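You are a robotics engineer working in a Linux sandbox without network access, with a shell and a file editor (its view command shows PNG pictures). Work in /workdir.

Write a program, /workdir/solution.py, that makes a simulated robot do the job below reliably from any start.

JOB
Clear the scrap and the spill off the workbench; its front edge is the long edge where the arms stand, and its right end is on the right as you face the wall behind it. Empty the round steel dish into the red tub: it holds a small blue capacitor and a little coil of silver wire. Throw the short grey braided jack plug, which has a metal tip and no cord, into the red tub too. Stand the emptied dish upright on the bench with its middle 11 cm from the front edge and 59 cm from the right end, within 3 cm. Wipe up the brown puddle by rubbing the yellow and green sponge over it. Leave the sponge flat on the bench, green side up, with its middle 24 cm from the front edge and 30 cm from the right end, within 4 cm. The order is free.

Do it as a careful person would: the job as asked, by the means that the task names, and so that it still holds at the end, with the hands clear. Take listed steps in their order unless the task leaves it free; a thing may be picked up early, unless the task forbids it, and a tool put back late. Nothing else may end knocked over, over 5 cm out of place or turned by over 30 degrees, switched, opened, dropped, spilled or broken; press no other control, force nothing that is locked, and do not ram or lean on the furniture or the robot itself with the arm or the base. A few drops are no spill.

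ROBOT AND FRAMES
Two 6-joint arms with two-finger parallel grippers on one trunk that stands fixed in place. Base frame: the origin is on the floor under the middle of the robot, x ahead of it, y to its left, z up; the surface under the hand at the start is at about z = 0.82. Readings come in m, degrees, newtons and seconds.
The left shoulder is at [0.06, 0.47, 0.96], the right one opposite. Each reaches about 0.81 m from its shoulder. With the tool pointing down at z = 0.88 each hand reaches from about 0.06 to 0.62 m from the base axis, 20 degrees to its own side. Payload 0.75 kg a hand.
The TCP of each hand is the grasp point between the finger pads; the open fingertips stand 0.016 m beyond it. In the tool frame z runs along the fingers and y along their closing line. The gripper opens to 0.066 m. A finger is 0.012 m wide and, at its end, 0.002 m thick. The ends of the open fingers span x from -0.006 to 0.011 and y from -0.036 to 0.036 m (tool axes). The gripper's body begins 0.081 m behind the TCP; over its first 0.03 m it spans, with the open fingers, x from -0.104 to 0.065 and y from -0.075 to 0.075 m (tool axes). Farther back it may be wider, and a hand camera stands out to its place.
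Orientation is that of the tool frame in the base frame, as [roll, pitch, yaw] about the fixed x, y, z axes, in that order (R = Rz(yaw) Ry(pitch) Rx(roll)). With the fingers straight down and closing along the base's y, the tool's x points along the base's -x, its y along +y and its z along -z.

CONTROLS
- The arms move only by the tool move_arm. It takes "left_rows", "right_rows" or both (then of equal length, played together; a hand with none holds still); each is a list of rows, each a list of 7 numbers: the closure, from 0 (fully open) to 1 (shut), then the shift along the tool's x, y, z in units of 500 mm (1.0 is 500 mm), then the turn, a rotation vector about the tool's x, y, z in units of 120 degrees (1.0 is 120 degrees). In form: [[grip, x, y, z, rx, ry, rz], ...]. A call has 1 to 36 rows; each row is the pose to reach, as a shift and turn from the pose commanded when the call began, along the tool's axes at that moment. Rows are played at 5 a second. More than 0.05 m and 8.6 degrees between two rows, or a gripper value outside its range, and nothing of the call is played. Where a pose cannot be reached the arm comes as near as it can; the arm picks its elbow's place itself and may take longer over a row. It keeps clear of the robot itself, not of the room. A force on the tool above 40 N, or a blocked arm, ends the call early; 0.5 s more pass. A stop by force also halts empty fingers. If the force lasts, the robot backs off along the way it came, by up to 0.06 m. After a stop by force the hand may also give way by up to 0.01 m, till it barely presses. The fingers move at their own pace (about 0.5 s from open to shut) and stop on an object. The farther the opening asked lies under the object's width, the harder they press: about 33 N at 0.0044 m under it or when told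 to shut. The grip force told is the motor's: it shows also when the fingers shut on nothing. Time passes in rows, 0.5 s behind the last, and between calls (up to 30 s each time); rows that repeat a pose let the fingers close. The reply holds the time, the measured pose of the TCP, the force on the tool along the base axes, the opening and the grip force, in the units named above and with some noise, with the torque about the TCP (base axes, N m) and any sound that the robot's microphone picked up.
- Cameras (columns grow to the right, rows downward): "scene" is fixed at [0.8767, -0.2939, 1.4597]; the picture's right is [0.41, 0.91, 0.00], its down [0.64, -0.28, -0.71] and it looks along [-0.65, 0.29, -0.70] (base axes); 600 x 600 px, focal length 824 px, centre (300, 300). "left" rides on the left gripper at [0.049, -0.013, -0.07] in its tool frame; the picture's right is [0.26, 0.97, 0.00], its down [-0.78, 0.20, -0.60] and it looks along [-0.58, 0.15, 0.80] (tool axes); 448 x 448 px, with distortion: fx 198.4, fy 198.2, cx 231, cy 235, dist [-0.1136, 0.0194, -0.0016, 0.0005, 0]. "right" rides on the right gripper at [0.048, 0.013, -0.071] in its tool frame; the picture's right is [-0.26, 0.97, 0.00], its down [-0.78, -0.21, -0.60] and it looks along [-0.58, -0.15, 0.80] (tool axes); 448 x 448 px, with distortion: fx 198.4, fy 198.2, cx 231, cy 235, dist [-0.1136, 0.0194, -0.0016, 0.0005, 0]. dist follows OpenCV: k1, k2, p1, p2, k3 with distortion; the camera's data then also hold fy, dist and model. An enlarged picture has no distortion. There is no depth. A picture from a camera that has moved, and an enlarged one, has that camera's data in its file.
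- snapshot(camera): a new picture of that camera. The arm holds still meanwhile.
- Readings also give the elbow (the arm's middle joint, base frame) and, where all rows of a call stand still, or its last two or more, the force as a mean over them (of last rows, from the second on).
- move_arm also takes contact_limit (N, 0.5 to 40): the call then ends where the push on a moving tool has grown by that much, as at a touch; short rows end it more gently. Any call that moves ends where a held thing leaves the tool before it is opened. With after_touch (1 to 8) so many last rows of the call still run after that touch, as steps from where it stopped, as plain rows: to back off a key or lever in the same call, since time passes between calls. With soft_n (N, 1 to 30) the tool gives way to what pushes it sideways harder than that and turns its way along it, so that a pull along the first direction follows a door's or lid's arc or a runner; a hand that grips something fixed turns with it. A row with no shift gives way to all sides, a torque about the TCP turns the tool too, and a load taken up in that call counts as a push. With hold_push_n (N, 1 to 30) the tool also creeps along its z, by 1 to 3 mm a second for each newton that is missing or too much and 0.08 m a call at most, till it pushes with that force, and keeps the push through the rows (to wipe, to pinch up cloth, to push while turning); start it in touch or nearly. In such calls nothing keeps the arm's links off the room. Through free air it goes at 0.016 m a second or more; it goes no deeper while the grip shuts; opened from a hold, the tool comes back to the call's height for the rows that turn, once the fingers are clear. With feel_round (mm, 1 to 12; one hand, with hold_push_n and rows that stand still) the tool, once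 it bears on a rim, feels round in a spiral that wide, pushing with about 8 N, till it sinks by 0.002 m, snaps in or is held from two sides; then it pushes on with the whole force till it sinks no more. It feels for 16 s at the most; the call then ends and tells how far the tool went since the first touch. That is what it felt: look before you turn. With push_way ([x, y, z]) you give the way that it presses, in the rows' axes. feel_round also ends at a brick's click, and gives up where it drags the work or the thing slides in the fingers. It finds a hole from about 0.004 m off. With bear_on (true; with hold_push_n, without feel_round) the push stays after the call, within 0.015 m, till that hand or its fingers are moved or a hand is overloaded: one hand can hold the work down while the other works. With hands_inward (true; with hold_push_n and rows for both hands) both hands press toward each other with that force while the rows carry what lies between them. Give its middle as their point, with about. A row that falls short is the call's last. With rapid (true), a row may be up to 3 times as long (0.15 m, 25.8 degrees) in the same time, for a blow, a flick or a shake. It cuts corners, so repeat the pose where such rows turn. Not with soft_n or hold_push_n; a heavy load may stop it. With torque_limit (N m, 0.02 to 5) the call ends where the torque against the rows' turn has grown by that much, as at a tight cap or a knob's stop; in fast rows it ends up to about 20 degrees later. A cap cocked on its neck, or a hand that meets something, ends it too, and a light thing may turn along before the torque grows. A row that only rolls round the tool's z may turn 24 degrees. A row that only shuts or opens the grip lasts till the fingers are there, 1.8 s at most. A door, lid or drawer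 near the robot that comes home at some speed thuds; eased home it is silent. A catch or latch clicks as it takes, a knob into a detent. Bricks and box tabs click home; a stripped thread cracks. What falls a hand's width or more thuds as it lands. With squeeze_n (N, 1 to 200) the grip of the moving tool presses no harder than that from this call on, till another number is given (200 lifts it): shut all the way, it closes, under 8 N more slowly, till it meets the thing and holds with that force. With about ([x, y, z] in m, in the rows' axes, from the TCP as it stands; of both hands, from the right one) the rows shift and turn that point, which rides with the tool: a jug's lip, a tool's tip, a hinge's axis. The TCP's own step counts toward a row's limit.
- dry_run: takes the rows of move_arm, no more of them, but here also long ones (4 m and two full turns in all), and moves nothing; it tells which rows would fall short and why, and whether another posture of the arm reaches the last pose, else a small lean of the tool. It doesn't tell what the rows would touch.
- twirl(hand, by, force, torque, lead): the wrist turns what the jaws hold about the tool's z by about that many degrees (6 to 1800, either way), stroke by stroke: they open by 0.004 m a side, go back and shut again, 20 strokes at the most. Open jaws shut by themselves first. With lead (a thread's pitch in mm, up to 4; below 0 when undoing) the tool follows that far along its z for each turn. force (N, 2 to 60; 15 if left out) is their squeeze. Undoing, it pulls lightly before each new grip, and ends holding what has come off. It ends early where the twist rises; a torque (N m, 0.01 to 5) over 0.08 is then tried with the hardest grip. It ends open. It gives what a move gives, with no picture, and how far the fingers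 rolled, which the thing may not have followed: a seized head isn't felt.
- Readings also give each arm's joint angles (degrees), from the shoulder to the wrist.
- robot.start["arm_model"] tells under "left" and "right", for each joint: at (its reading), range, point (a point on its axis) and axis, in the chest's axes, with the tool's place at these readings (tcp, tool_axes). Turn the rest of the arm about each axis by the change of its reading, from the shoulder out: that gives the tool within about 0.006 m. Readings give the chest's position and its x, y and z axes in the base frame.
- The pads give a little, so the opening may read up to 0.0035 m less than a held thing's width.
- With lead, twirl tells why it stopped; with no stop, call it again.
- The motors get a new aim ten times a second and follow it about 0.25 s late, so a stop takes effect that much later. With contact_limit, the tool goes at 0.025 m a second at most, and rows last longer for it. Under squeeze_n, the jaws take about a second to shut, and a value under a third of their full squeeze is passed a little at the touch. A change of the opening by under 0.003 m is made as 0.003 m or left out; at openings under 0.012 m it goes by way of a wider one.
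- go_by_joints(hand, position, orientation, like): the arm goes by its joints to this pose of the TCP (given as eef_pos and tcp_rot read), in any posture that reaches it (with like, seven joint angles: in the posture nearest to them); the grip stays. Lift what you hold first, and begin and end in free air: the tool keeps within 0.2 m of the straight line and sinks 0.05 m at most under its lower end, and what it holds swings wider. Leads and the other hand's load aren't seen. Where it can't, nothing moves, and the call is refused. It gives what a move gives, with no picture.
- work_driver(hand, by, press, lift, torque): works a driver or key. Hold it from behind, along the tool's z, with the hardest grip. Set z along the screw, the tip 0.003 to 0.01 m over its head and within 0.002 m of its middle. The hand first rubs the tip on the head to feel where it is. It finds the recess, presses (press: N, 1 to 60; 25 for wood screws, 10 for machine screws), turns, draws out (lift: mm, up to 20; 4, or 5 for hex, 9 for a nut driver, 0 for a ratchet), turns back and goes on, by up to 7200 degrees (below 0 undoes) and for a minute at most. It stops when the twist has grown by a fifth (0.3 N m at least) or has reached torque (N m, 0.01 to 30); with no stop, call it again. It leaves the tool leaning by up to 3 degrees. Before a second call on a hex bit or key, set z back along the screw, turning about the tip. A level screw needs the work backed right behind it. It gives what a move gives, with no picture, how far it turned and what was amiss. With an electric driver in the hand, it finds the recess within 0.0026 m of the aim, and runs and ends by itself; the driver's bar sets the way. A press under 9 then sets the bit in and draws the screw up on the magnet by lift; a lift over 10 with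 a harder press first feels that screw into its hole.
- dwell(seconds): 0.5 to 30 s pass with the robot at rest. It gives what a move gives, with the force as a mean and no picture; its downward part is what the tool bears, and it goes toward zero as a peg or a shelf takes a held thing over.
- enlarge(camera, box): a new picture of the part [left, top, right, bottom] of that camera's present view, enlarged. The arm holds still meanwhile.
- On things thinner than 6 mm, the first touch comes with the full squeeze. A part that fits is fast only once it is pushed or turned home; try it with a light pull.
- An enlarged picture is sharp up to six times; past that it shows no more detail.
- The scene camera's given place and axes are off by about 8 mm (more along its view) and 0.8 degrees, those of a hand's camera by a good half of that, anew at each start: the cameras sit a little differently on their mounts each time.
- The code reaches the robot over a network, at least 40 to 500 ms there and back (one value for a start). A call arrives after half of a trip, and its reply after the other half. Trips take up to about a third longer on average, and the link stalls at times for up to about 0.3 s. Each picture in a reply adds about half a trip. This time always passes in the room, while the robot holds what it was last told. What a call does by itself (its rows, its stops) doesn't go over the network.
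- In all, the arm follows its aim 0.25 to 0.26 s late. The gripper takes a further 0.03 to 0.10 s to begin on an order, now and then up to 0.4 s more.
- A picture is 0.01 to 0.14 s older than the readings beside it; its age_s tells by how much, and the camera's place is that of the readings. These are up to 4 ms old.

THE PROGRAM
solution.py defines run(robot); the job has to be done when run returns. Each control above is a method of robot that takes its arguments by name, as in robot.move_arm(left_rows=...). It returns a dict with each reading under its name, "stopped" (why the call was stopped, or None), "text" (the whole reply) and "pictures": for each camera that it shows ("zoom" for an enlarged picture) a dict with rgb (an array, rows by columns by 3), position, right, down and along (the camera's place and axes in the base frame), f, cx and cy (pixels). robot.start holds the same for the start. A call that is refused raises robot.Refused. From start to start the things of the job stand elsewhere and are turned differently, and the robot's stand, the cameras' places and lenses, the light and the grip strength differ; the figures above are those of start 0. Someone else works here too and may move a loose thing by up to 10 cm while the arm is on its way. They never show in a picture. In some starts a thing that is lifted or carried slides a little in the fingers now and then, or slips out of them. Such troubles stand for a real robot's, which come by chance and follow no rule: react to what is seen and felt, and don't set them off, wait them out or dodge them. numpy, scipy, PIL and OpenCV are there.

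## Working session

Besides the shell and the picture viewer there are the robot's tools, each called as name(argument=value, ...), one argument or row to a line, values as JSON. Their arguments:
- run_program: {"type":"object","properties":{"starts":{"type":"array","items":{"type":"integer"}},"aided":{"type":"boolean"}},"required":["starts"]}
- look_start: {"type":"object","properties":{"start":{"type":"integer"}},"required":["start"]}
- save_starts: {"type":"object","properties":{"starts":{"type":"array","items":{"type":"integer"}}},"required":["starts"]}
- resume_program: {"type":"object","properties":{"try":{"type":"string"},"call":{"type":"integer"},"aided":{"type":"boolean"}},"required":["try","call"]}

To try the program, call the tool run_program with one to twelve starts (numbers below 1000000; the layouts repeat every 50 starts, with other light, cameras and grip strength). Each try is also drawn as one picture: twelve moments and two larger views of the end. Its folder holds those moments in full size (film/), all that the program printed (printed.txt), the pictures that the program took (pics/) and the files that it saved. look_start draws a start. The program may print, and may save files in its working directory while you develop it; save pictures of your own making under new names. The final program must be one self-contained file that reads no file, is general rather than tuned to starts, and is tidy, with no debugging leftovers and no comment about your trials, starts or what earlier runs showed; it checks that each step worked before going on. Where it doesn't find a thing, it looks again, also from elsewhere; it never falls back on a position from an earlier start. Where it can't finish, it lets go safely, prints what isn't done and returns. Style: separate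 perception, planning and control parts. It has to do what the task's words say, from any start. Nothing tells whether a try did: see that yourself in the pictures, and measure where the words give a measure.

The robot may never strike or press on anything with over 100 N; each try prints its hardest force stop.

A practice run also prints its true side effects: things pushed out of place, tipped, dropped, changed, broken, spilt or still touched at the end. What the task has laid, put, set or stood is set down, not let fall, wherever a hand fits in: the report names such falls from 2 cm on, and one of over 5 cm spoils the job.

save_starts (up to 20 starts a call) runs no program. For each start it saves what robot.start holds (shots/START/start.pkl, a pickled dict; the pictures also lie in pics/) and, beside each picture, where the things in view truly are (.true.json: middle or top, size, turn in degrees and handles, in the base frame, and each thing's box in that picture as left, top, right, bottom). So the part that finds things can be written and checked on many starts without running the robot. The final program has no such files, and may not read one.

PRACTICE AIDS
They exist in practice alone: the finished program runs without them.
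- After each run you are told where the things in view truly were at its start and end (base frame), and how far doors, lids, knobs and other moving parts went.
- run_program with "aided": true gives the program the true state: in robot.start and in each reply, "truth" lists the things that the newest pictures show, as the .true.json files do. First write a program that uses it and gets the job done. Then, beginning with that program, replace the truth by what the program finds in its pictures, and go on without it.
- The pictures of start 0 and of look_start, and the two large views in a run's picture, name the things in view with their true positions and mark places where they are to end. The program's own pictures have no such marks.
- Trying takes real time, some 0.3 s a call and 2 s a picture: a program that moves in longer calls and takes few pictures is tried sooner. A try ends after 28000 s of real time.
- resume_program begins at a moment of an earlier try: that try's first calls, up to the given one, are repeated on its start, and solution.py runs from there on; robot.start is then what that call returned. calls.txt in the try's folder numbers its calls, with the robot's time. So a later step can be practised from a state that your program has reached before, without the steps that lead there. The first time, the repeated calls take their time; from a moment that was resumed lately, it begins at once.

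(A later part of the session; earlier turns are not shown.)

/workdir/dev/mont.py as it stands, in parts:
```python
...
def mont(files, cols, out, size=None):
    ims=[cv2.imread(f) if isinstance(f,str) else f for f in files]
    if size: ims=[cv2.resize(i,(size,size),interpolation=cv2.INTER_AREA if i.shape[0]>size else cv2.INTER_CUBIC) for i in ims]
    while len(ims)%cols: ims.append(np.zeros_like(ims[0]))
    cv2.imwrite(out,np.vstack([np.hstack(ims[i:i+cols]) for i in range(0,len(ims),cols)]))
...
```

run_program(
  starts=[1000,1001,1002,1003,1004,1005,1006,1007,1008,1009],
)

```text
start 1000: the program ran to its end; ended at 354 s after 132 calls; force stops 0; side effects: none; picture: runs/040_start1000/film.png
truly, at the start (base frame, m): blue capacitor middle [0.497, -0.124, 0.83], turned -90.0 degrees; red battery recycling tub middle [0.468, 0.02, 0.847], turned 34.0 degrees; tinned wire coil middle [0.465, -0.13, 0.827], turned -90.0 degrees; braided jack plug middle [0.398, 0.142, 0.824], turned 158.0 degrees; steel dish middle [0.48, -0.13, 0.834], turned -90.0 degrees; workbench front strip top [0.365, 0.35, 0.82], turned -90.0 degrees; sponge middle [0.46, -0.232, 0.836]; bench cleaner bottle trigger middle [0.55, -0.439, 1.0], turned to -0.0 degrees (shut 0.0, open 20.0); microfibre cloth middle [0.368, -0.382, 0.823], its own corners [[0.275, -0.284, 0.823], [0.269, -0.47, 0.823], [0.455, -0.477, 0.823], [0.461, -0.291, 0.823]], 100% lying open; bench cleaner bottle middle [0.55, -0.47, 0.932], turned -90.0 degrees; flux brush middle [0.581, -0.37, 0.828], turned -10.0 degrees; flux pen's cap middle [0.642, -0.231, 0.826], turned 0.0 degrees; green filter board middle [0.6, -0.08, 0.826], turned -82.0 degrees; flux pen middle [0.642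, -0.183, 0.826], turned 0.0 degrees; soldering iron middle [0.736, -0.25, 0.9], turned 0.0 degrees
truly, at the end (base frame, m): blue capacitor middle [0.498, 0.02, 0.828], turned -41.0 degrees; red battery recycling tub middle [0.468, 0.02, 0.847], turned 34.0 degrees; tinned wire coil middle [0.484, 0.002, 0.829], turned 135.0 degrees; braided jack plug middle [0.477, 0.021, 0.826], turned 129.0 degrees; steel dish middle [0.349, 0.051, 0.834], turned -46.0 degrees; sponge middle [0.479, -0.237, 0.836]; microfibre cloth middle [0.368, -0.382, 0.823], its own corners [[0.275, -0.284, 0.823], [0.269, -0.47, 0.823], [0.455, -0.477, 0.823], [0.461, -0.291, 0.823]], 100% lying open; bench cleaner bottle trigger middle [0.55, -0.439, 1.0], turned to -0.0 degrees (shut 0.0, open 20.0); bench cleaner bottle middle [0.55, -0.47, 0.932], turned -90.0 degrees; black battery wire middle [0.584, 0.316, 0.843]; open radio middle [0.61, 0.406, 0.845], turned -90.0 degrees; flux brush middle [0.581, -0.37, 0.828], turned -10.0 degrees
truly, parts that move: bench cleaner bottle trigger turns from 0 (shut) to 20 (open) degrees: -0 at the start, -0 to -0 on the way, -0 at the end
Done.

start 1001: the program ran to its end; ended at 322 s after 139 calls; force stops 0; side effects: none; picture: runs/040_start1001/film.png
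truly, at the start (base frame, m): blue capacitor middle [0.497, -0.074, 0.83], turned -90.0 degrees; red battery recycling tub middle [0.475, 0.138, 0.847], turned -165.0 degrees; tinned wire coil middle [0.465, -0.08, 0.827], turned -90.0 degrees; braided jack plug middle [0.418, 0.22, 0.824], turned 21.0 degrees; steel dish middle [0.48, -0.08, 0.834], turned -90.0 degrees; workbench front strip top [0.365, 0.4, 0.82], turned -90.0 degrees; sponge middle [0.316, -0.168, 0.836]; microfibre cloth middle [0.368, -0.332, 0.823], its own corners [[0.275, -0.234, 0.823], [0.269, -0.42, 0.823], [0.455, -0.427, 0.823], [0.461, -0.241, 0.823]], 100% lying open; bench cleaner bottle trigger middle [0.55, -0.389, 1.0], turned to -0.0 degrees (shut 0.0, open 20.0); green filter board middle [0.6, -0.03, 0.826], turned -82.0 degrees; flux pen middle [0.642, -0.133, 0.826], turned 0.0 degrees; flux pen's cap middle [0.642, -0.181, 0.826], turned 0.0 degrees; bench cleaner bottle middle [0.55, -0.42, 0.932], turned -90.0 degrees; flux brush middle [0.581, -0.32, 0.828], turned -10.0 degrees; soldering iron middle [0.736, -0.2, 0.9], turned 0.0 degrees
truly, at the end (base frame, m): blue capacitor middle [0.453, 0.161, 0.828], turned 35.0 degrees; red battery recycling tub middle [0.476, 0.138, 0.847], turned -166.0 degrees; tinned wire coil middle [0.449, 0.103, 0.825], turned 111.0 degrees; braided jack plug middle [0.469, 0.139, 0.826], turned -90.0 degrees; steel dish middle [0.351, 0.096, 0.834], turned -48.0 degrees; workbench front strip top [0.365, 0.4, 0.82], turned -90.0 degrees; sponge middle [0.483, -0.191, 0.836]; bench cleaner bottle trigger middle [0.55, -0.389, 1.0], turned to -0.0 degrees (shut 0.0, open 20.0); microfibre cloth middle [0.368, -0.332, 0.823], its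 own corners [[0.275, -0.234, 0.823], [0.269, -0.42, 0.823], [0.455, -0.427, 0.823], [0.461, -0.241, 0.823]], 100% lying open; bench cleaner bottle middle [0.55, -0.42, 0.932], turned -90.0 degrees; white battery wire middle [0.582, 0.366, 0.842]; black battery wire middle [0.584, 0.366, 0.843]; open radio middle [0.61, 0.456, 0.845], turned -90.0 degrees; flux brush middle [0.581, -0.32, 0.828], turned -10.0 degrees; battery pack middle [0.605, 0.293, 0.829], turned -89.0 degrees
truly, parts that move: bench cleaner bottle trigger turns from 0 (shut) to 20 (open) degrees: -0 at the start, -0 to -0 on the way, -0 at the end
Done.

start 1002: the program ran to its end; ended at 331 s after 138 calls; force stops 0; side effects: none; picture: runs/040_start1002/film.png
truly, at the start (base frame, m): blue capacitor middle [0.497, -0.024, 0.83], turned -90.0 degrees; red battery recycling tub middle [0.468, 0.204, 0.847], turned -37.0 degrees; tinned wire coil middle [0.465, -0.03, 0.827], turned -90.0 degrees; braided jack plug middle [0.327, 0.277, 0.824], turned -163.0 degrees; steel dish middle [0.48, -0.03, 0.834], turned -90.0 degrees; workbench front strip top [0.365, 0.45, 0.82], turned -90.0 degrees; sponge middle [0.299, -0.122, 0.836]; microfibre cloth middle [0.368, -0.282, 0.823], its own corners [[0.275, -0.185, 0.823], [0.269, -0.37, 0.823], [0.455, -0.377, 0.823], [0.461, -0.191, 0.823]], 100% lying open; bench cleaner bottle trigger middle [0.55, -0.339, 1.0], turned to -0.0 degrees (shut 0.0, open 20.0); bench cleaner bottle middle [0.55, -0.37, 0.932], turned -90.0 degrees; green filter board middle [0.6, 0.02, 0.826], turned -82.0 degrees; flux brush middle [0.581, -0.27, 0.828], turned -10.0 degrees; flux pen's cap middle [0.642, -0.131, 0.826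], turned 0.0 degrees; flux pen middle [0.642, -0.084, 0.826], turned 0.0 degrees; battery pack middle [0.606, 0.342, 0.829], turned -89.0 degrees; back cover middle [0.61, 0.334, 0.824], turned -89.0 degrees
truly, at the end (base frame, m): blue capacitor middle [0.454, 0.218, 0.828], turned 88.0 degrees; red battery recycling tub middle [0.468, 0.204, 0.847], turned -37.0 degrees; tinned wire coil middle [0.488, 0.205, 0.825], turned 176.0 degrees; braided jack plug middle [0.466, 0.201, 0.826], turned 152.0 degrees; steel dish middle [0.351, 0.149, 0.834], turned -33.0 degrees; sponge middle [0.481, -0.14, 0.836]; bench cleaner bottle trigger middle [0.55, -0.339, 1.0], turned to -0.0 degrees (shut 0.0, open 20.0); microfibre cloth middle [0.368, -0.282, 0.823], its own corners [[0.275, -0.185, 0.823], [0.269, -0.37, 0.823], [0.455, -0.377, 0.823], [0.461, -0.191, 0.823]], 100% lying open; bench cleaner bottle middle [0.55, -0.37, 0.932], turned -90.0 degrees; white battery wire middle [0.582, 0.416, 0.842]; black battery wire middle [0.584, 0.416, 0.843]; open radio middle [0.61, 0.506, 0.845], turned -90.0 degrees; battery pack middle [0.606, 0.342, 0.829], turned -89.0 degrees; back cover middle [0.61, 0.334, 0.824], turned -89.0 degrees; flux brush middle [0.581, -0.27, 0.828], turned -10.0 degrees
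truly, parts that move: bench cleaner bottle trigger turns from 0 (shut) to 20 (open) degrees: -0 at the start, -0 to -0 on the way, -0 at the end
Done.

start 1003: the program ran to its end; ended at 336 s after 140 calls; force stops 0; side effects: none; picture: runs/040_start1003/film.png
truly, at the start (base frame, m): blue capacitor middle [0.497, -0.124, 0.83], turned -90.0 degrees; red battery recycling tub middle [0.487, 0.05, 0.847], turned -166.0 degrees; tinned wire coil middle [0.465, -0.13, 0.827], turned -90.0 degrees; braided jack plug middle [0.474, 0.151, 0.824], turned 19.0 degrees; steel dish middle [0.48, -0.13, 0.834], turned -90.0 degrees; workbench front strip top [0.365, 0.35, 0.82], turned -90.0 degrees; sponge middle [0.299, -0.21, 0.836]; bench cleaner bottle trigger middle [0.55, -0.439, 1.0], turned to -0.0 degrees (shut 0.0, open 20.0); microfibre cloth middle [0.368, -0.382, 0.823], its own corners [[0.275, -0.285, 0.823], [0.269, -0.47, 0.823], [0.455, -0.477, 0.823], [0.461, -0.291, 0.823]], 100% lying open; bench cleaner bottle middle [0.55, -0.47, 0.932], turned -90.0 degrees; flux brush middle [0.581, -0.37, 0.828], turned -10.0 degrees; flux pen's cap middle [0.642, -0.231, 0.826], turned 0.0 degrees; soldering iron middle [0.736, -0.25, 0.9], turned 0.0 degrees; flux pen middle [0.642, -0.184, 0.826], turned 0.0 degrees; green filter board middle [0.6, -0.08, 0.826], turned -82.0 degrees; soldering iron's cord middle [0.742, -0.267, 0.845]
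truly, at the end (base frame, m): blue capacitor middle [0.476, 0.081, 0.838], turned 85.0 degrees; red battery recycling tub middle [0.487, 0.05, 0.847], turned -166.0 degrees; tinned wire coil middle [0.468, 0.038, 0.829], turned -114.0 degrees; braided jack plug middle [0.497, 0.044, 0.826], turned -44.0 degrees; steel dish middle [0.352, 0.048, 0.834], turned -90.0 degrees; sponge middle [0.479, -0.241, 0.836]; microfibre cloth middle [0.368, -0.382, 0.823], its own corners [[0.275, -0.285, 0.823], [0.269, -0.47, 0.823], [0.455, -0.477, 0.823], [0.461, -0.291, 0.823]], 100% lying open; bench cleaner bottle trigger middle [0.55, -0.439, 1.0], turned to -0.0 degrees (shut 0.0, open 20.0); bench cleaner bottle middle [0.55, -0.47, 0.932], turned -90.0 degrees; white battery wire middle [0.582, 0.316, 0.842]; black battery wire middle [0.584, 0.316, 0.843]; open radio middle [0.61, 0.406, 0.845], turned -90.0 degrees; flux brush middle [0.581, -0.37, 0.828], turned -10.0 degrees
truly, parts that move: bench cleaner bottle trigger turns from 0 (shut) to 20 (open) degrees: -0 at the start, -0 to -0 on the way, -0 at the end
Done.

start 1004: the program ran to its end; ended at 413 s after 163 calls; force stops 0; side effects: none; picture: runs/040_start1004/film.png
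truly, at the start (base frame, m): blue capacitor middle [0.547, -0.074, 0.83], turned -90.0 degrees; red battery recycling tub middle [0.518, 0.202, 0.847], turned 96.0 degrees; tinned wire coil middle [0.515, -0.08, 0.827], turned -90.0 degrees; braided jack plug middle [0.399, 0.204, 0.824], turned 108.0 degrees; steel dish middle [0.53, -0.08, 0.834], turned -90.0 degrees; sponge middle [0.443, -0.181, 0.836]; bench cleaner bottle middle [0.6, -0.42, 0.932], turned -90.0 degrees
truly, at the end (base frame, m): blue capacitor middle [0.537, 0.232, 0.828], turned 165.0 degrees; red battery recycling tub middle [0.519, 0.202, 0.847], turned 96.0 degrees; tinned wire coil middle [0.483, 0.219, 0.831], turned 176.0 degrees; braided jack plug middle [0.517, 0.189, 0.826], turned 180.0 degrees; steel dish middle [0.4, 0.095, 0.834], turned -39.0 degrees; workbench front strip top [0.415, 0.4, 0.82], turned -90.0 degrees; sponge middle [0.531, -0.19, 0.836]; microfibre cloth middle [0.418, -0.332, 0.823], its own corners [[0.325, -0.234, 0.823], [0.319, -0.42, 0.823], [0.505, -0.427, 0.823], [0.511, -0.241, 0.823]], 100% lying open; bench cleaner bottle trigger middle [0.6, -0.389, 1.0], turned to -0.0 degrees (shut 0.0, open 20.0); bench cleaner bottle middle [0.6, -0.42, 0.932], turned -90.0 degrees
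truly, parts that move: bench cleaner bottle trigger turns from 0 (shut) to 20 (open) degrees: -0 at the start, -0 to -0 on the way, -0 at the end
empty_dish: the dish is not in the fingers
Done.

start 1005: the program ran to its end; ended at 318 s after 134 calls; force stops 0; side effects: none; picture: runs/040_start1005/film.png
truly, at the start (base frame, m): blue capacitor middle [0.447, -0.024, 0.83], turned -90.0 degrees; red battery recycling tub middle [0.42, 0.13, 0.847], turned -90.0 degrees; tinned wire coil middle [0.415, -0.03, 0.827], turned -90.0 degrees; braided jack plug middle [0.31, 0.132, 0.824], turned 7.0 degrees; steel dish middle [0.43, -0.03, 0.834], turned -90.0 degrees; workbench front strip top [0.315, 0.45, 0.82], turned -90.0 degrees; sponge middle [0.278, -0.11, 0.836]; microfibre cloth middle [0.318, -0.282, 0.823], its own corners [[0.225, -0.185, 0.823], [0.219, -0.37, 0.823], [0.405, -0.377, 0.823], [0.411, -0.191, 0.823]], 100% lying open; green filter board middle [0.55, 0.02, 0.826], turned -82.0 degrees; bench cleaner bottle middle [0.5, -0.37, 0.932], turned -90.0 degrees; flux pen middle [0.592, -0.084, 0.826], turned 0.0 degrees; flux pen's cap middle [0.592, -0.131, 0.826], turned 0.0 degrees; flux brush middle [0.531, -0.27, 0.828], turned -10.0 degrees; soldering iron middle [0.686, -0.15, 0.9], turned 0.0 degrees
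truly, at the end (base frame, m): blue capacitor middle [0.426, 0.162, 0.828], turned 3.0 degrees; red battery recycling tub middle [0.42, 0.13, 0.847], turned -90.0 degrees; tinned wire coil middle [0.449, 0.148, 0.825], turned -42.0 degrees; braided jack plug middle [0.411, 0.124, 0.826], turned -52.0 degrees; steel dish middle [0.3, 0.148, 0.834], turned -44.0 degrees; workbench front strip top [0.315, 0.45, 0.82], turned -90.0 degrees; sponge middle [0.431, -0.139, 0.836]; bench cleaner bottle trigger middle [0.5, -0.339, 1.0], turned to -0.0 degrees (shut 0.0, open 20.0); bench cleaner bottle middle [0.5, -0.37, 0.932], turned -90.0 degrees; microfibre cloth middle [0.318, -0.282, 0.823], its own corners [[0.225, -0.185, 0.823], [0.219, -0.37, 0.823], [0.405, -0.377, 0.823], [0.411, -0.191, 0.823]], 100% lying open; black battery wire middle [0.534, 0.416, 0.843]; open radio middle [0.56, 0.506, 0.845], turned -90.0 degrees; battery pack middle [0.556, 0.342, 0.829], turned -89.0 degrees; back cover middle [0.56, 0.334, 0.824], turned -89.0 degrees; flux brush middle [0.531, -0.27, 0.828], turned -10.0 degrees; silicone work mat middle [0.618, 0.442, 0.822], turned -87.0 degrees
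truly, parts that move: bench cleaner bottle trigger turns from 0 (shut) to 20 (open) degrees: -0 at the start, -0 to -0 on the way, -0 at the end; soldering station switch turns from -12 (shut) to 12 (open) degrees: -12 at the start, -12 to -12 on the way, -12 at the end; temperature dial turns from -135 (shut) to 135 (open) degrees: -45 at the start, -45 to -45 on the way, -45 at the end
Done.

start 1006: the program ran to its end; ended at 409 s after 153 calls; force stops 0; side effects: none; picture: runs/040_start1006/film.png
truly, at the start (base frame, m): blue capacitor middle [0.547, -0.024, 0.83], turned -90.0 degrees; red battery recycling tub middle [0.535, 0.132, 0.847], turned -5.0 degrees; tinned wire coil middle [0.515, -0.03, 0.827], turned -90.0 degrees; braided jack plug middle [0.44, 0.114, 0.824], turned 42.0 degrees; steel dish middle [0.53, -0.03, 0.834], turned -90.0 degrees; workbench front strip top [0.415, 0.45, 0.82], turned -90.0 degrees; sponge middle [0.365, -0.094, 0.836]; microfibre cloth middle [0.418, -0.282, 0.823], its own corners [[0.325, -0.184, 0.823], [0.319, -0.37, 0.823], [0.505, -0.377, 0.823], [0.511, -0.191, 0.823]], 100% lying open; bench cleaner bottle trigger middle [0.6, -0.339, 1.0], turned to -0.0 degrees (shut 0.0, open 20.0); bench cleaner bottle middle [0.6, -0.37, 0.932], turned -90.0 degrees; green filter board middle [0.65, 0.02, 0.826], turned -82.0 degrees; battery pack middle [0.655, 0.343, 0.829], turned -89.0 degrees
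truly, at the end (base frame, m): blue capacitor middle [0.56, 0.151, 0.828], turned -32.0 degrees; red battery recycling tub middle [0.535, 0.132, 0.847], turned -5.0 degrees; tinned wire coil middle [0.534, 0.165, 0.825], turned -121.0 degrees; braided jack plug middle [0.541, 0.124, 0.826], turned 145.0 degrees; steel dish middle [0.402, 0.151, 0.834], turned -57.0 degrees; workbench front strip top [0.415, 0.45, 0.82], turned -90.0 degrees; sponge middle [0.531, -0.139, 0.836]; microfibre cloth middle [0.418, -0.282, 0.823], its own corners [[0.325, -0.184, 0.823], [0.319, -0.37, 0.823], [0.505, -0.377, 0.823], [0.511, -0.191, 0.823]], 100% lying open; bench cleaner bottle trigger middle [0.6, -0.339, 1.0], turned to -0.0 degrees (shut 0.0, open 20.0); bench cleaner bottle middle [0.6, -0.37, 0.932], turned -90.0 degrees; white battery wire middle [0.632, 0.416, 0.842]; black battery wire middle [0.634, 0.416, 0.843]
truly, parts that move: bench cleaner bottle trigger turns from 0 (shut) to 20 (open) degrees: -0 at the start, -0 to -0 on the way, -0 at the end
Done.

start 1007: the program ran to its end; ended at 336 s after 131 calls; force stops 0; side effects: none; picture: runs/040_start1007/film.png
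truly, at the start (base frame, m): blue capacitor middle [0.497, -0.074, 0.83], turned -90.0 degrees; red battery recycling tub middle [0.472, 0.095, 0.847], turned -109.0 degrees; tinned wire coil middle [0.465, -0.08, 0.827], turned -90.0 degrees; braided jack plug middle [0.367, 0.172, 0.824], turned 85.0 degrees; steel dish middle [0.48, -0.08, 0.834], turned -90.0 degrees; workbench front strip top [0.365, 0.4, 0.82], turned -90.0 degrees; sponge middle [0.283, -0.163, 0.836]; microfibre cloth middle [0.368, -0.332, 0.823], its own corners [[0.275, -0.235, 0.823], [0.269, -0.42, 0.823], [0.455, -0.427, 0.823], [0.461, -0.241, 0.823]], 100% lying open; bench cleaner bottle trigger middle [0.55, -0.389, 1.0], turned to -0.0 degrees (shut 0.0, open 20.0); bench cleaner bottle middle [0.55, -0.42, 0.932], turned -90.0 degrees; green filter board middle [0.6, -0.03, 0.826], turned -82.0 degrees; flux brush middle [0.581, -0.32, 0.828], turned -10.0 degrees; flux pen's cap middle [0.642, -0.181, 0.826], turned 0.0 degrees; flux pen middle [0.642, -0.134, 0.826], turned 0.0 degrees; soldering iron middle [0.736, -0.2, 0.9], turned 0.0 degrees
truly, at the end (base frame, m): blue capacitor middle [0.451, 0.08, 0.828], turned -134.0 degrees; red battery recycling tub middle [0.472, 0.095, 0.847], turned -109.0 degrees; tinned wire coil middle [0.483, 0.105, 0.825], turned -80.0 degrees; braided jack plug middle [0.471, 0.092, 0.826], turned 173.0 degrees; steel dish middle [0.348, 0.1, 0.834], turned -50.0 degrees; workbench front strip top [0.365, 0.4, 0.82], turned -90.0 degrees; sponge middle [0.479, -0.191, 0.836]; bench cleaner bottle trigger middle [0.55, -0.389, 1.0], turned to -0.0 degrees (shut 0.0, open 20.0); microfibre cloth middle [0.368, -0.332, 0.823], its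 own corners [[0.275, -0.235, 0.823], [0.269, -0.42, 0.823], [0.455, -0.427, 0.823], [0.461, -0.241, 0.823]], 100% lying open; bench cleaner bottle middle [0.55, -0.42, 0.932], turned -90.0 degrees; black battery wire middle [0.584, 0.366, 0.843]; open radio middle [0.61, 0.456, 0.845], turned -90.0 degrees; flux brush middle [0.581, -0.32, 0.828], turned -10.0 degrees; battery pack middle [0.606, 0.292, 0.829], turned -89.0 degrees
truly, parts that move: bench cleaner bottle trigger turns from 0 (shut) to 20 (open) degrees: -0 at the start, -0 to -0 on the way, -0 at the end
Done.

start 1008: the program ran to its end; ended at 308 s after 132 calls; force stops 0; side effects: none; picture: runs/040_start1008/film.png
truly, at the start (base frame, m): blue capacitor middle [0.497, -0.074, 0.83], turned -90.0 degrees; red battery recycling tub middle [0.457, 0.082, 0.847], turned -103.0 degrees; tinned wire coil middle [0.465, -0.08, 0.827], turned -90.0 degrees; braided jack plug middle [0.34, 0.151, 0.824], turned 134.0 degrees; steel dish middle [0.48, -0.08, 0.834], turned -90.0 degrees; workbench front strip top [0.365, 0.4, 0.82], turned -90.0 degrees; sponge middle [0.4, -0.183, 0.836]; microfibre cloth middle [0.368, -0.332, 0.823], its own corners [[0.275, -0.234, 0.823], [0.269, -0.42, 0.823], [0.455, -0.427, 0.823], [0.461, -0.241, 0.823]], 100% lying open; green filter board middle [0.6, -0.03, 0.826], turned -82.0 degrees; bench cleaner bottle middle [0.55, -0.42, 0.932], turned -90.0 degrees; flux pen middle [0.642, -0.133, 0.826], turned 0.0 degrees; flux pen's cap middle [0.642, -0.181, 0.826], turned 0.0 degrees; flux brush middle [0.581, -0.32, 0.828], turned -10.0 degrees; soldering iron middle [0.736, -0.2, 0.9], turned 0.0 degrees
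truly, at the end (base frame, m): blue capacitor middle [0.442, 0.053, 0.828], turned 140.0 degrees; red battery recycling tub middle [0.457, 0.082, 0.847], turned -103.0 degrees; tinned wire coil middle [0.483, 0.092, 0.825], turned 173.0 degrees; braided jack plug middle [0.475, 0.073, 0.826], turned -178.0 degrees; steel dish middle [0.35, 0.099, 0.834], turned -66.0 degrees; workbench front strip top [0.365, 0.4, 0.82], turned -90.0 degrees; sponge middle [0.477, -0.19, 0.836]; bench cleaner bottle trigger middle [0.55, -0.389, 1.0], turned to -0.0 degrees (shut 0.0, open 20.0); microfibre cloth middle [0.368, -0.332, 0.823], its own corners [[0.275, -0.234, 0.823], [0.269, -0.42, 0.823], [0.455, -0.427, 0.823], [0.461, -0.241, 0.823]], 100% lying open; bench cleaner bottle middle [0.55, -0.42, 0.932], turned -90.0 degrees; white battery wire middle [0.582, 0.366, 0.842]; open radio middle [0.61, 0.456, 0.845], turned -90.0 degrees; flux brush middle [0.581, -0.32, 0.828], turned -10.0 degrees; battery pack middle [0.605, 0.293, 0.829], turned -89.0 degrees
truly, parts that move: bench cleaner bottle trigger turns from 0 (shut) to 20 (open) degrees: -0 at the start, -0 to -0 on the way, -0 at the end
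Done.

start 1009: the program ran to its end; ended at 329 s after 132 calls; force stops 0; side effects: none; picture: runs/040_start1009/film.png
truly, at the start (base frame, m): blue capacitor middle [0.547, -0.124, 0.83], turned -90.0 degrees; red battery recycling tub middle [0.517, -0.008, 0.847], turned 173.0 degrees; tinned wire coil middle [0.515, -0.13, 0.827], turned -90.0 degrees; braided jack plug middle [0.505, 0.166, 0.824], turned -127.0 degrees; steel dish middle [0.53, -0.13, 0.834], turned -90.0 degrees; workbench front strip top [0.415, 0.35, 0.82], turned -90.0 degrees; sponge middle [0.373, -0.227, 0.836]; microfibre cloth middle [0.418, -0.382, 0.823], its own corners [[0.325, -0.285, 0.823], [0.319, -0.47, 0.823], [0.505, -0.477, 0.823], [0.511, -0.291, 0.823]], 100% lying open; bench cleaner bottle trigger middle [0.6, -0.439, 1.0], turned to -0.0 degrees (shut 0.0, open 20.0); bench cleaner bottle middle [0.6, -0.47, 0.932], turned -90.0 degrees; flux brush middle [0.631, -0.37, 0.828], turned -10.0 degrees
truly, at the end (base frame, m): blue capacitor middle [0.537, 0.006, 0.828], turned 135.0 degrees; red battery recycling tub middle [0.517, -0.008, 0.847], turned 173.0 degrees; tinned wire coil middle [0.486, -0.016, 0.825], turned -29.0 degrees; braided jack plug middle [0.53, -0.014, 0.826], turned -39.0 degrees; steel dish middle [0.4, 0.051, 0.834], turned -84.0 degrees; sponge middle [0.532, -0.241, 0.836]; microfibre cloth middle [0.418, -0.382, 0.823], its own corners [[0.325, -0.285, 0.823], [0.319, -0.47, 0.823], [0.505, -0.477, 0.823], [0.511, -0.291, 0.823]], 100% lying open; bench cleaner bottle trigger middle [0.6, -0.439, 1.0], turned to -0.0 degrees (shut 0.0, open 20.0); bench cleaner bottle middle [0.6, -0.47, 0.932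], turned -90.0 degrees
truly, parts that move: bench cleaner bottle trigger turns from 0 (shut) to 20 (open) degrees: -0 at the start, -0 to -0 on the way, -0 at the end
Done.
```

```bash
cd /workdir; cat dev/mont.py; ls runs/040_start1000/pics | tail -8; ls runs/040_start1000/film; cat > dev/ends.py <<'EOF'
import sys,glob,cv2,numpy as np,os
sys.path.insert(0,'/workdir/dev')
from mont import mont
run=sys.argv[1]; kind=sys.argv[2]; ims=[]
for d in sorted(glob.glob('/workdir/runs/%s_*'%run)):
    f=sorted(glob.glob(d+'/pics/*_%s.png'%kind))[-1]
    im=cv2.imread(f); im=cv2.resize(im,(400,400),interpolation=cv2.INTER_AREA)
    cv2.putText(im,d.split('start')[-1]+' '+os.path.basename(f),(4,16),0,0.55,(0,255,255),2); ims.append(im)
mont(ims,int(sys.argv[3]) if len(sys.argv)>3 else 5,'/workdir/dev/m1.png' if kind=='scene' else '/workdir/dev/m2.png')
EOF
python -B dev/ends.py 040 scene 4; python -B dev/ends.py 040 zoom 4
```

```text
import sys, cv2, numpy as np
def mont(files, cols, out, size=None):
    ims=[cv2.imread(f) if isinstance(f,str) else f for f in files]
    if size: ims=[cv2.resize(i,(size,size),interpolation=cv2.INTER_AREA if i.shape[0]>size else cv2.INTER_CUBIC) for i in ims]
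    while len(ims)%cols: ims.append(np.zeros_like(ims[0]))
    cv2.imwrite(out,np.vstack([np.hstack(ims[i:i+cols]) for i in range(0,len(ims),cols)]))
if __name__=='__main__':
    mont(sys.argv[4:],int(sys.argv[2]),sys.argv[1],int(sys.argv[3]))
146_right.json
146_right.png
149_right.json
149_right.png
158_scene.json
158_scene.png
159_zoom.json
159_zoom.png
00_0s.png
01_18s.png
02_47s.png
03_66s.png
04_94s.png
05_113s.png
06_137s.png
07_164s.png
08_218s.png
09_248s.png
10_298s.png
11_354s.png
```

View /workdir/dev/m1.png

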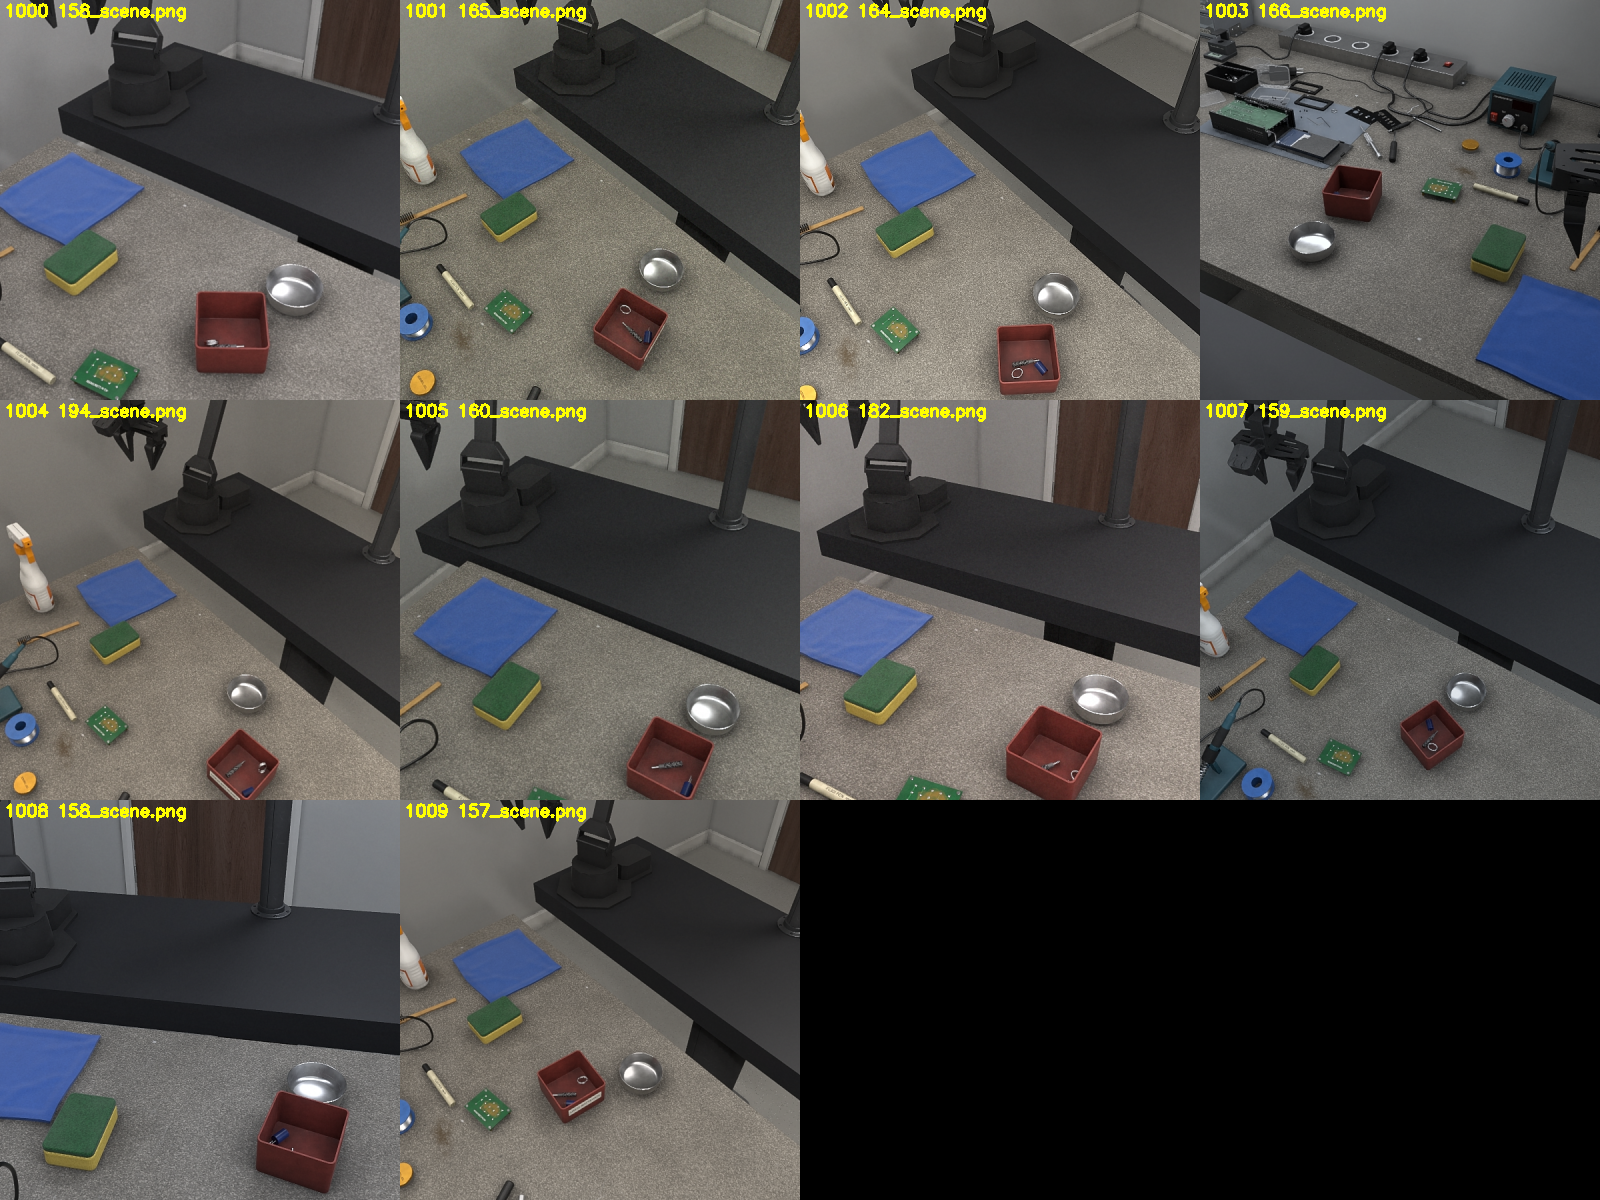

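View /workdir/dev/m2.png

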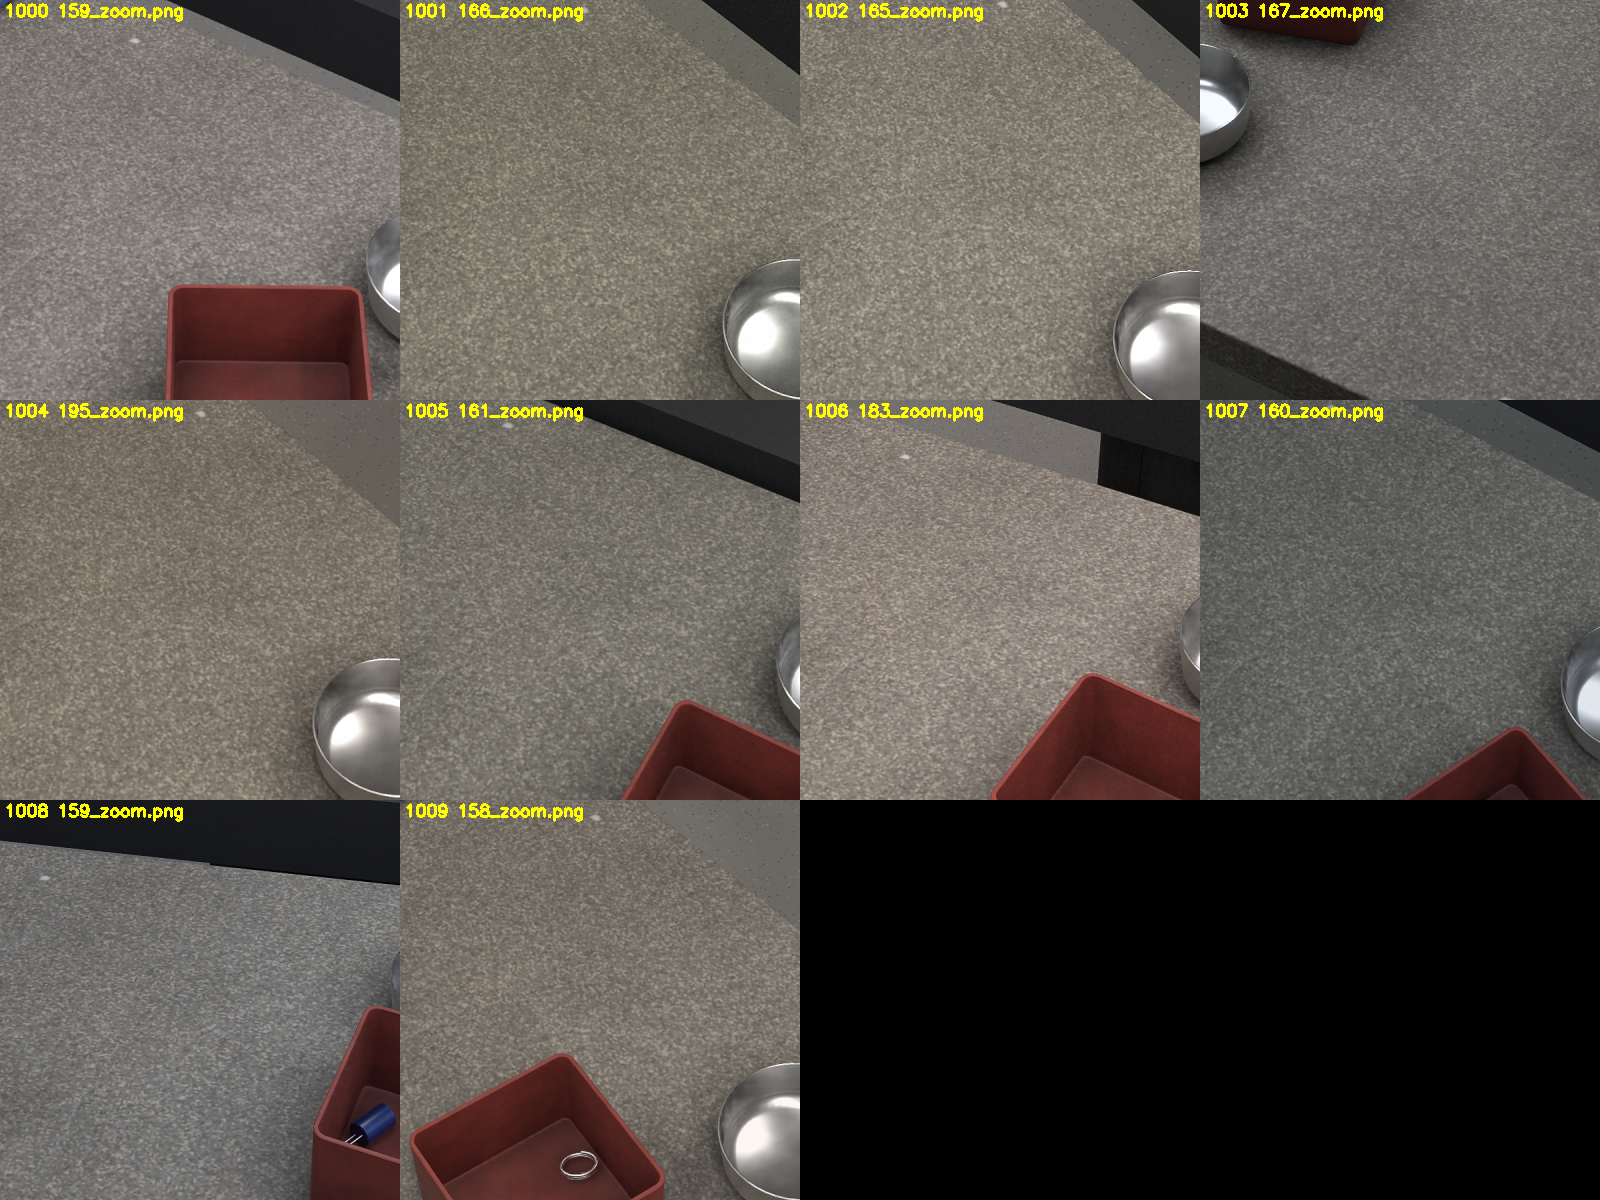

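```bash
cd /workdir; ls runs/040_start1004/pics | grep png | sed -n 22,50p | tr '\n' ' '; cd runs/040_start1004/pics; python3 -B - <<'EOF'
import sys,glob,cv2
sys.path.insert(0,'/workdir/dev')
from mont import mont
fs=[f for f in sorted(glob.glob('*.png')) if 58<=int(f[:3])<=104]
ims=[]
for f in fs[:20]:
    im=cv2.resize(cv2.imread(f),(320,320),interpolation=cv2.INTER_AREA); im=(255*(im/255.)**0.75).astype('uint8'); cv2.putText(im,f,(4,16),0,0.5,(0,255,255),1); ims.append(im)
mont(ims,5,'/workdir/dev/m1.png')
EOF
```

```text
055_left.png 056_zoom.png 061_scene.png 062_zoom.png 063_scene.png 064_scene.png 065_zoom.png 066_scene.png 067_zoom.png 071_right.png 076_right.png 078_right.png 082_right.png 091_scene.png 092_zoom.png 093_scene.png 094_scene.png 095_zoom.png 099_left.png 104_left.png 107_left.png 112_left.png 116_left.png 117_scene.png 118_left.png 122_left.png 125_left.png 127_left.png 130_left.png 
```

View /workdir/dev/m1.png

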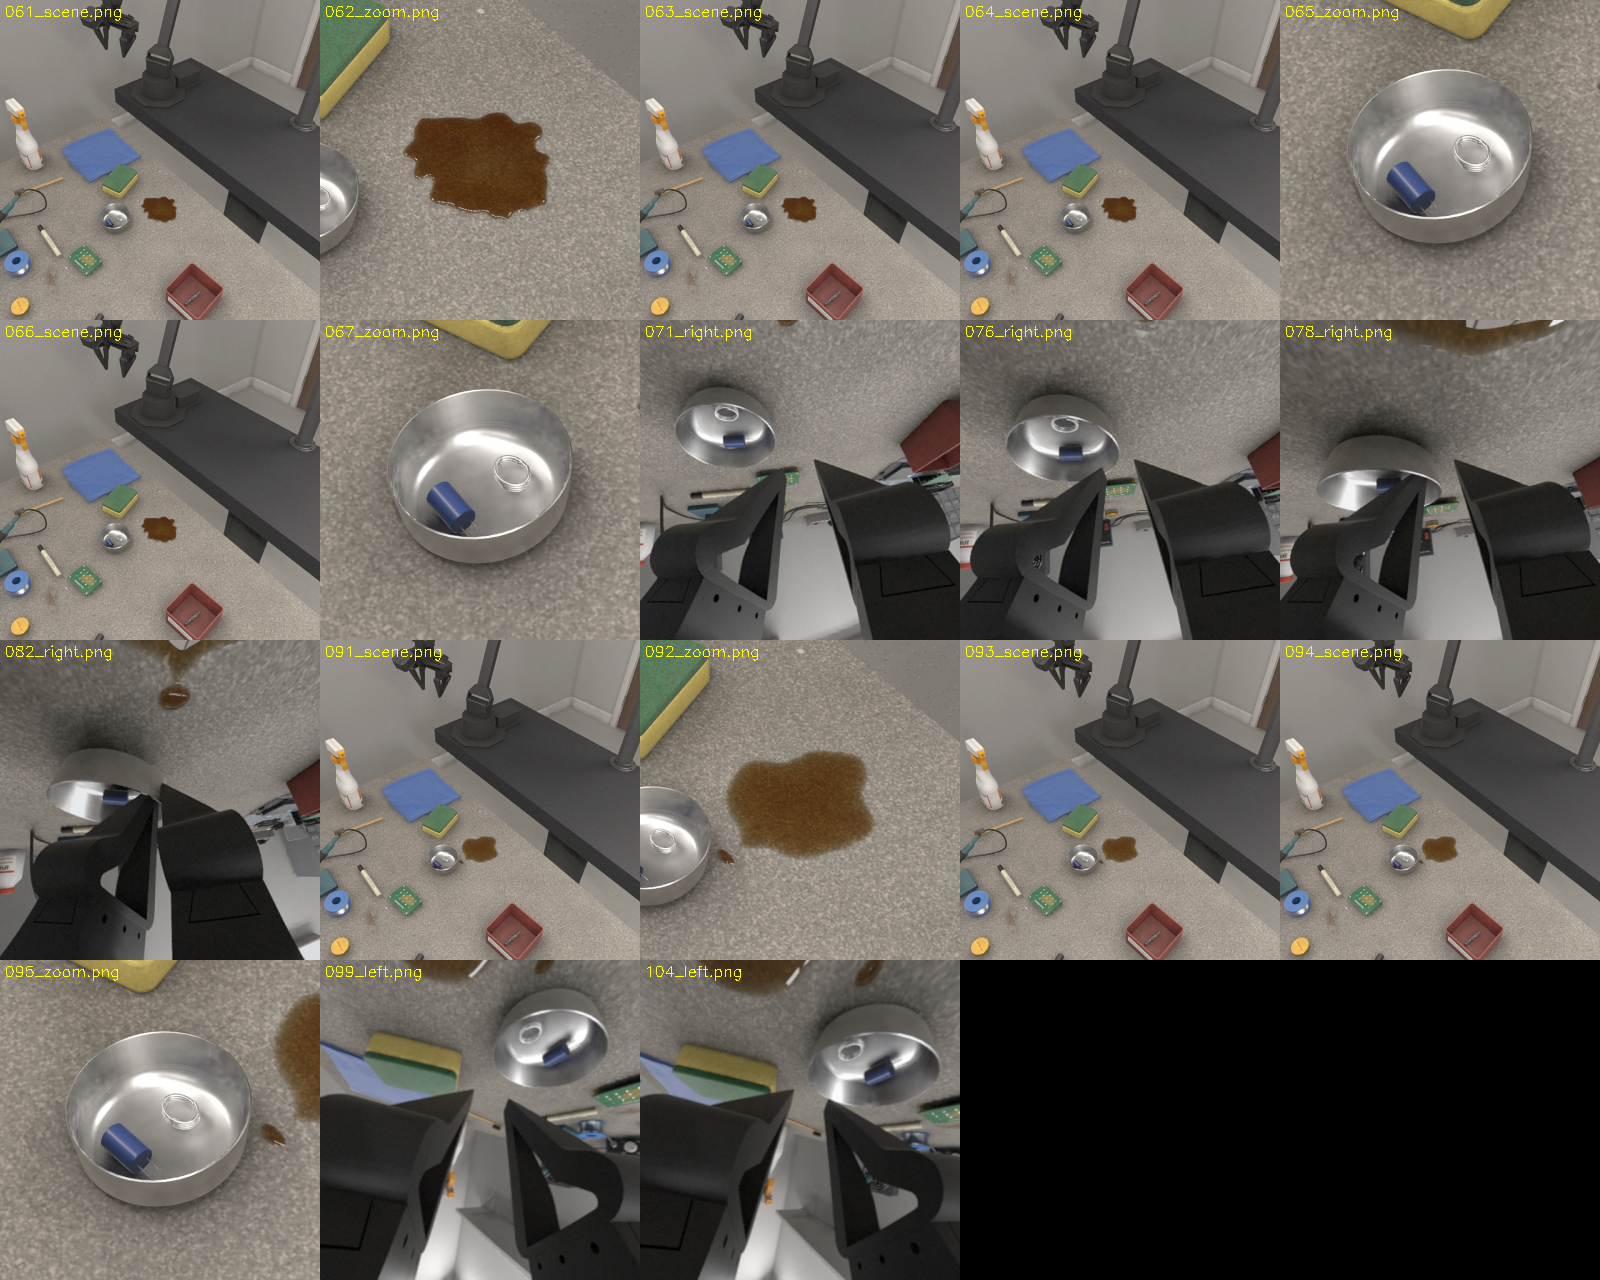

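```bash
cd /workdir; sed -n 60,80p runs/040_start1004/calls.txt | tr '\n' ';'; cat runs/040_start1004/pics/078_right.json; echo; cat runs/040_start1004/pics/082_right.json; python3 -B - <<'EOF'
import sys,glob,cv2,os
sys.path.insert(0,'/workdir/dev')
from mont import mont
ims=[]
for d in sorted(glob.glob('/workdir/runs/040_*')):
    fs=sorted(glob.glob(d+'/pics/*.png')); names=[os.path.basename(f) for f in fs]
    # zoom that follows a scene, the one before the last (pre-wipe review)
    z=[f for a,f in zip(fs,fs[1:]) if a.endswith('scene.png') and f.endswith('zoom.png')]
    for f in (z[0],z[-2]):
        im=cv2.resize(cv2.imread(f),(260,260),interpolation=cv2.INTER_AREA); cv2.putText(im,d[-4:]+' '+os.path.basename(f),(4,16),0,0.5,(0,255,255),1); ims.append(im)
mont(ims,6,'/workdir/dev/m1.png')
EOF
```

```text
60 147.9 s move_arm;61 148.3 s snapshot;62 152.2 s move_arm;63 152.4 s snapshot;64 155.3 s move_arm;65 157.5 s move_arm;66 157.8 s snapshot;67 161.9 s move_arm;68 163.7 s move_arm;69 165.5 s move_arm;70 167.5 s move_arm;71 173.2 s move_arm;72 176.8 s move_arm;73 177.1 s snapshot;74 179.0 s enlarge;75 179.5 s snapshot;76 180.4 s snapshot;77 181.4 s enlarge;78 191.6 s move_arm;79 196.4 s move_arm;80 196.7 s snapshot;{"position": [0.4445, -0.0754, 0.8841], "right": [-0.1323, 0.9766, 0.1692], "down": [0.4487, -0.0932, 0.8889], "along": [0.8839, 0.1935, -0.4258], "f": 198.4, "cx": 231.0, "cy": 235.0, "fy": 198.2, "dist": [-0.1136, 0.0194, -0.0016, 0.0005, 0], "model": "radial", "age_s": 0.031}
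{"position": [0.4438, -0.0752, 0.9049], "right": [-0.1357, 0.9766, 0.1674], "down": [0.4556, -0.0885, 0.8858], "along": [0.8799, 0.1964, -0.4328], "f": 198.4, "cx": 231.0, "cy": 235.0, "fy": 198.2, "dist": [-0.1136, 0.0194, -0.0016, 0.0005, 0], "model": "radial", "age_s": 0.027}
```

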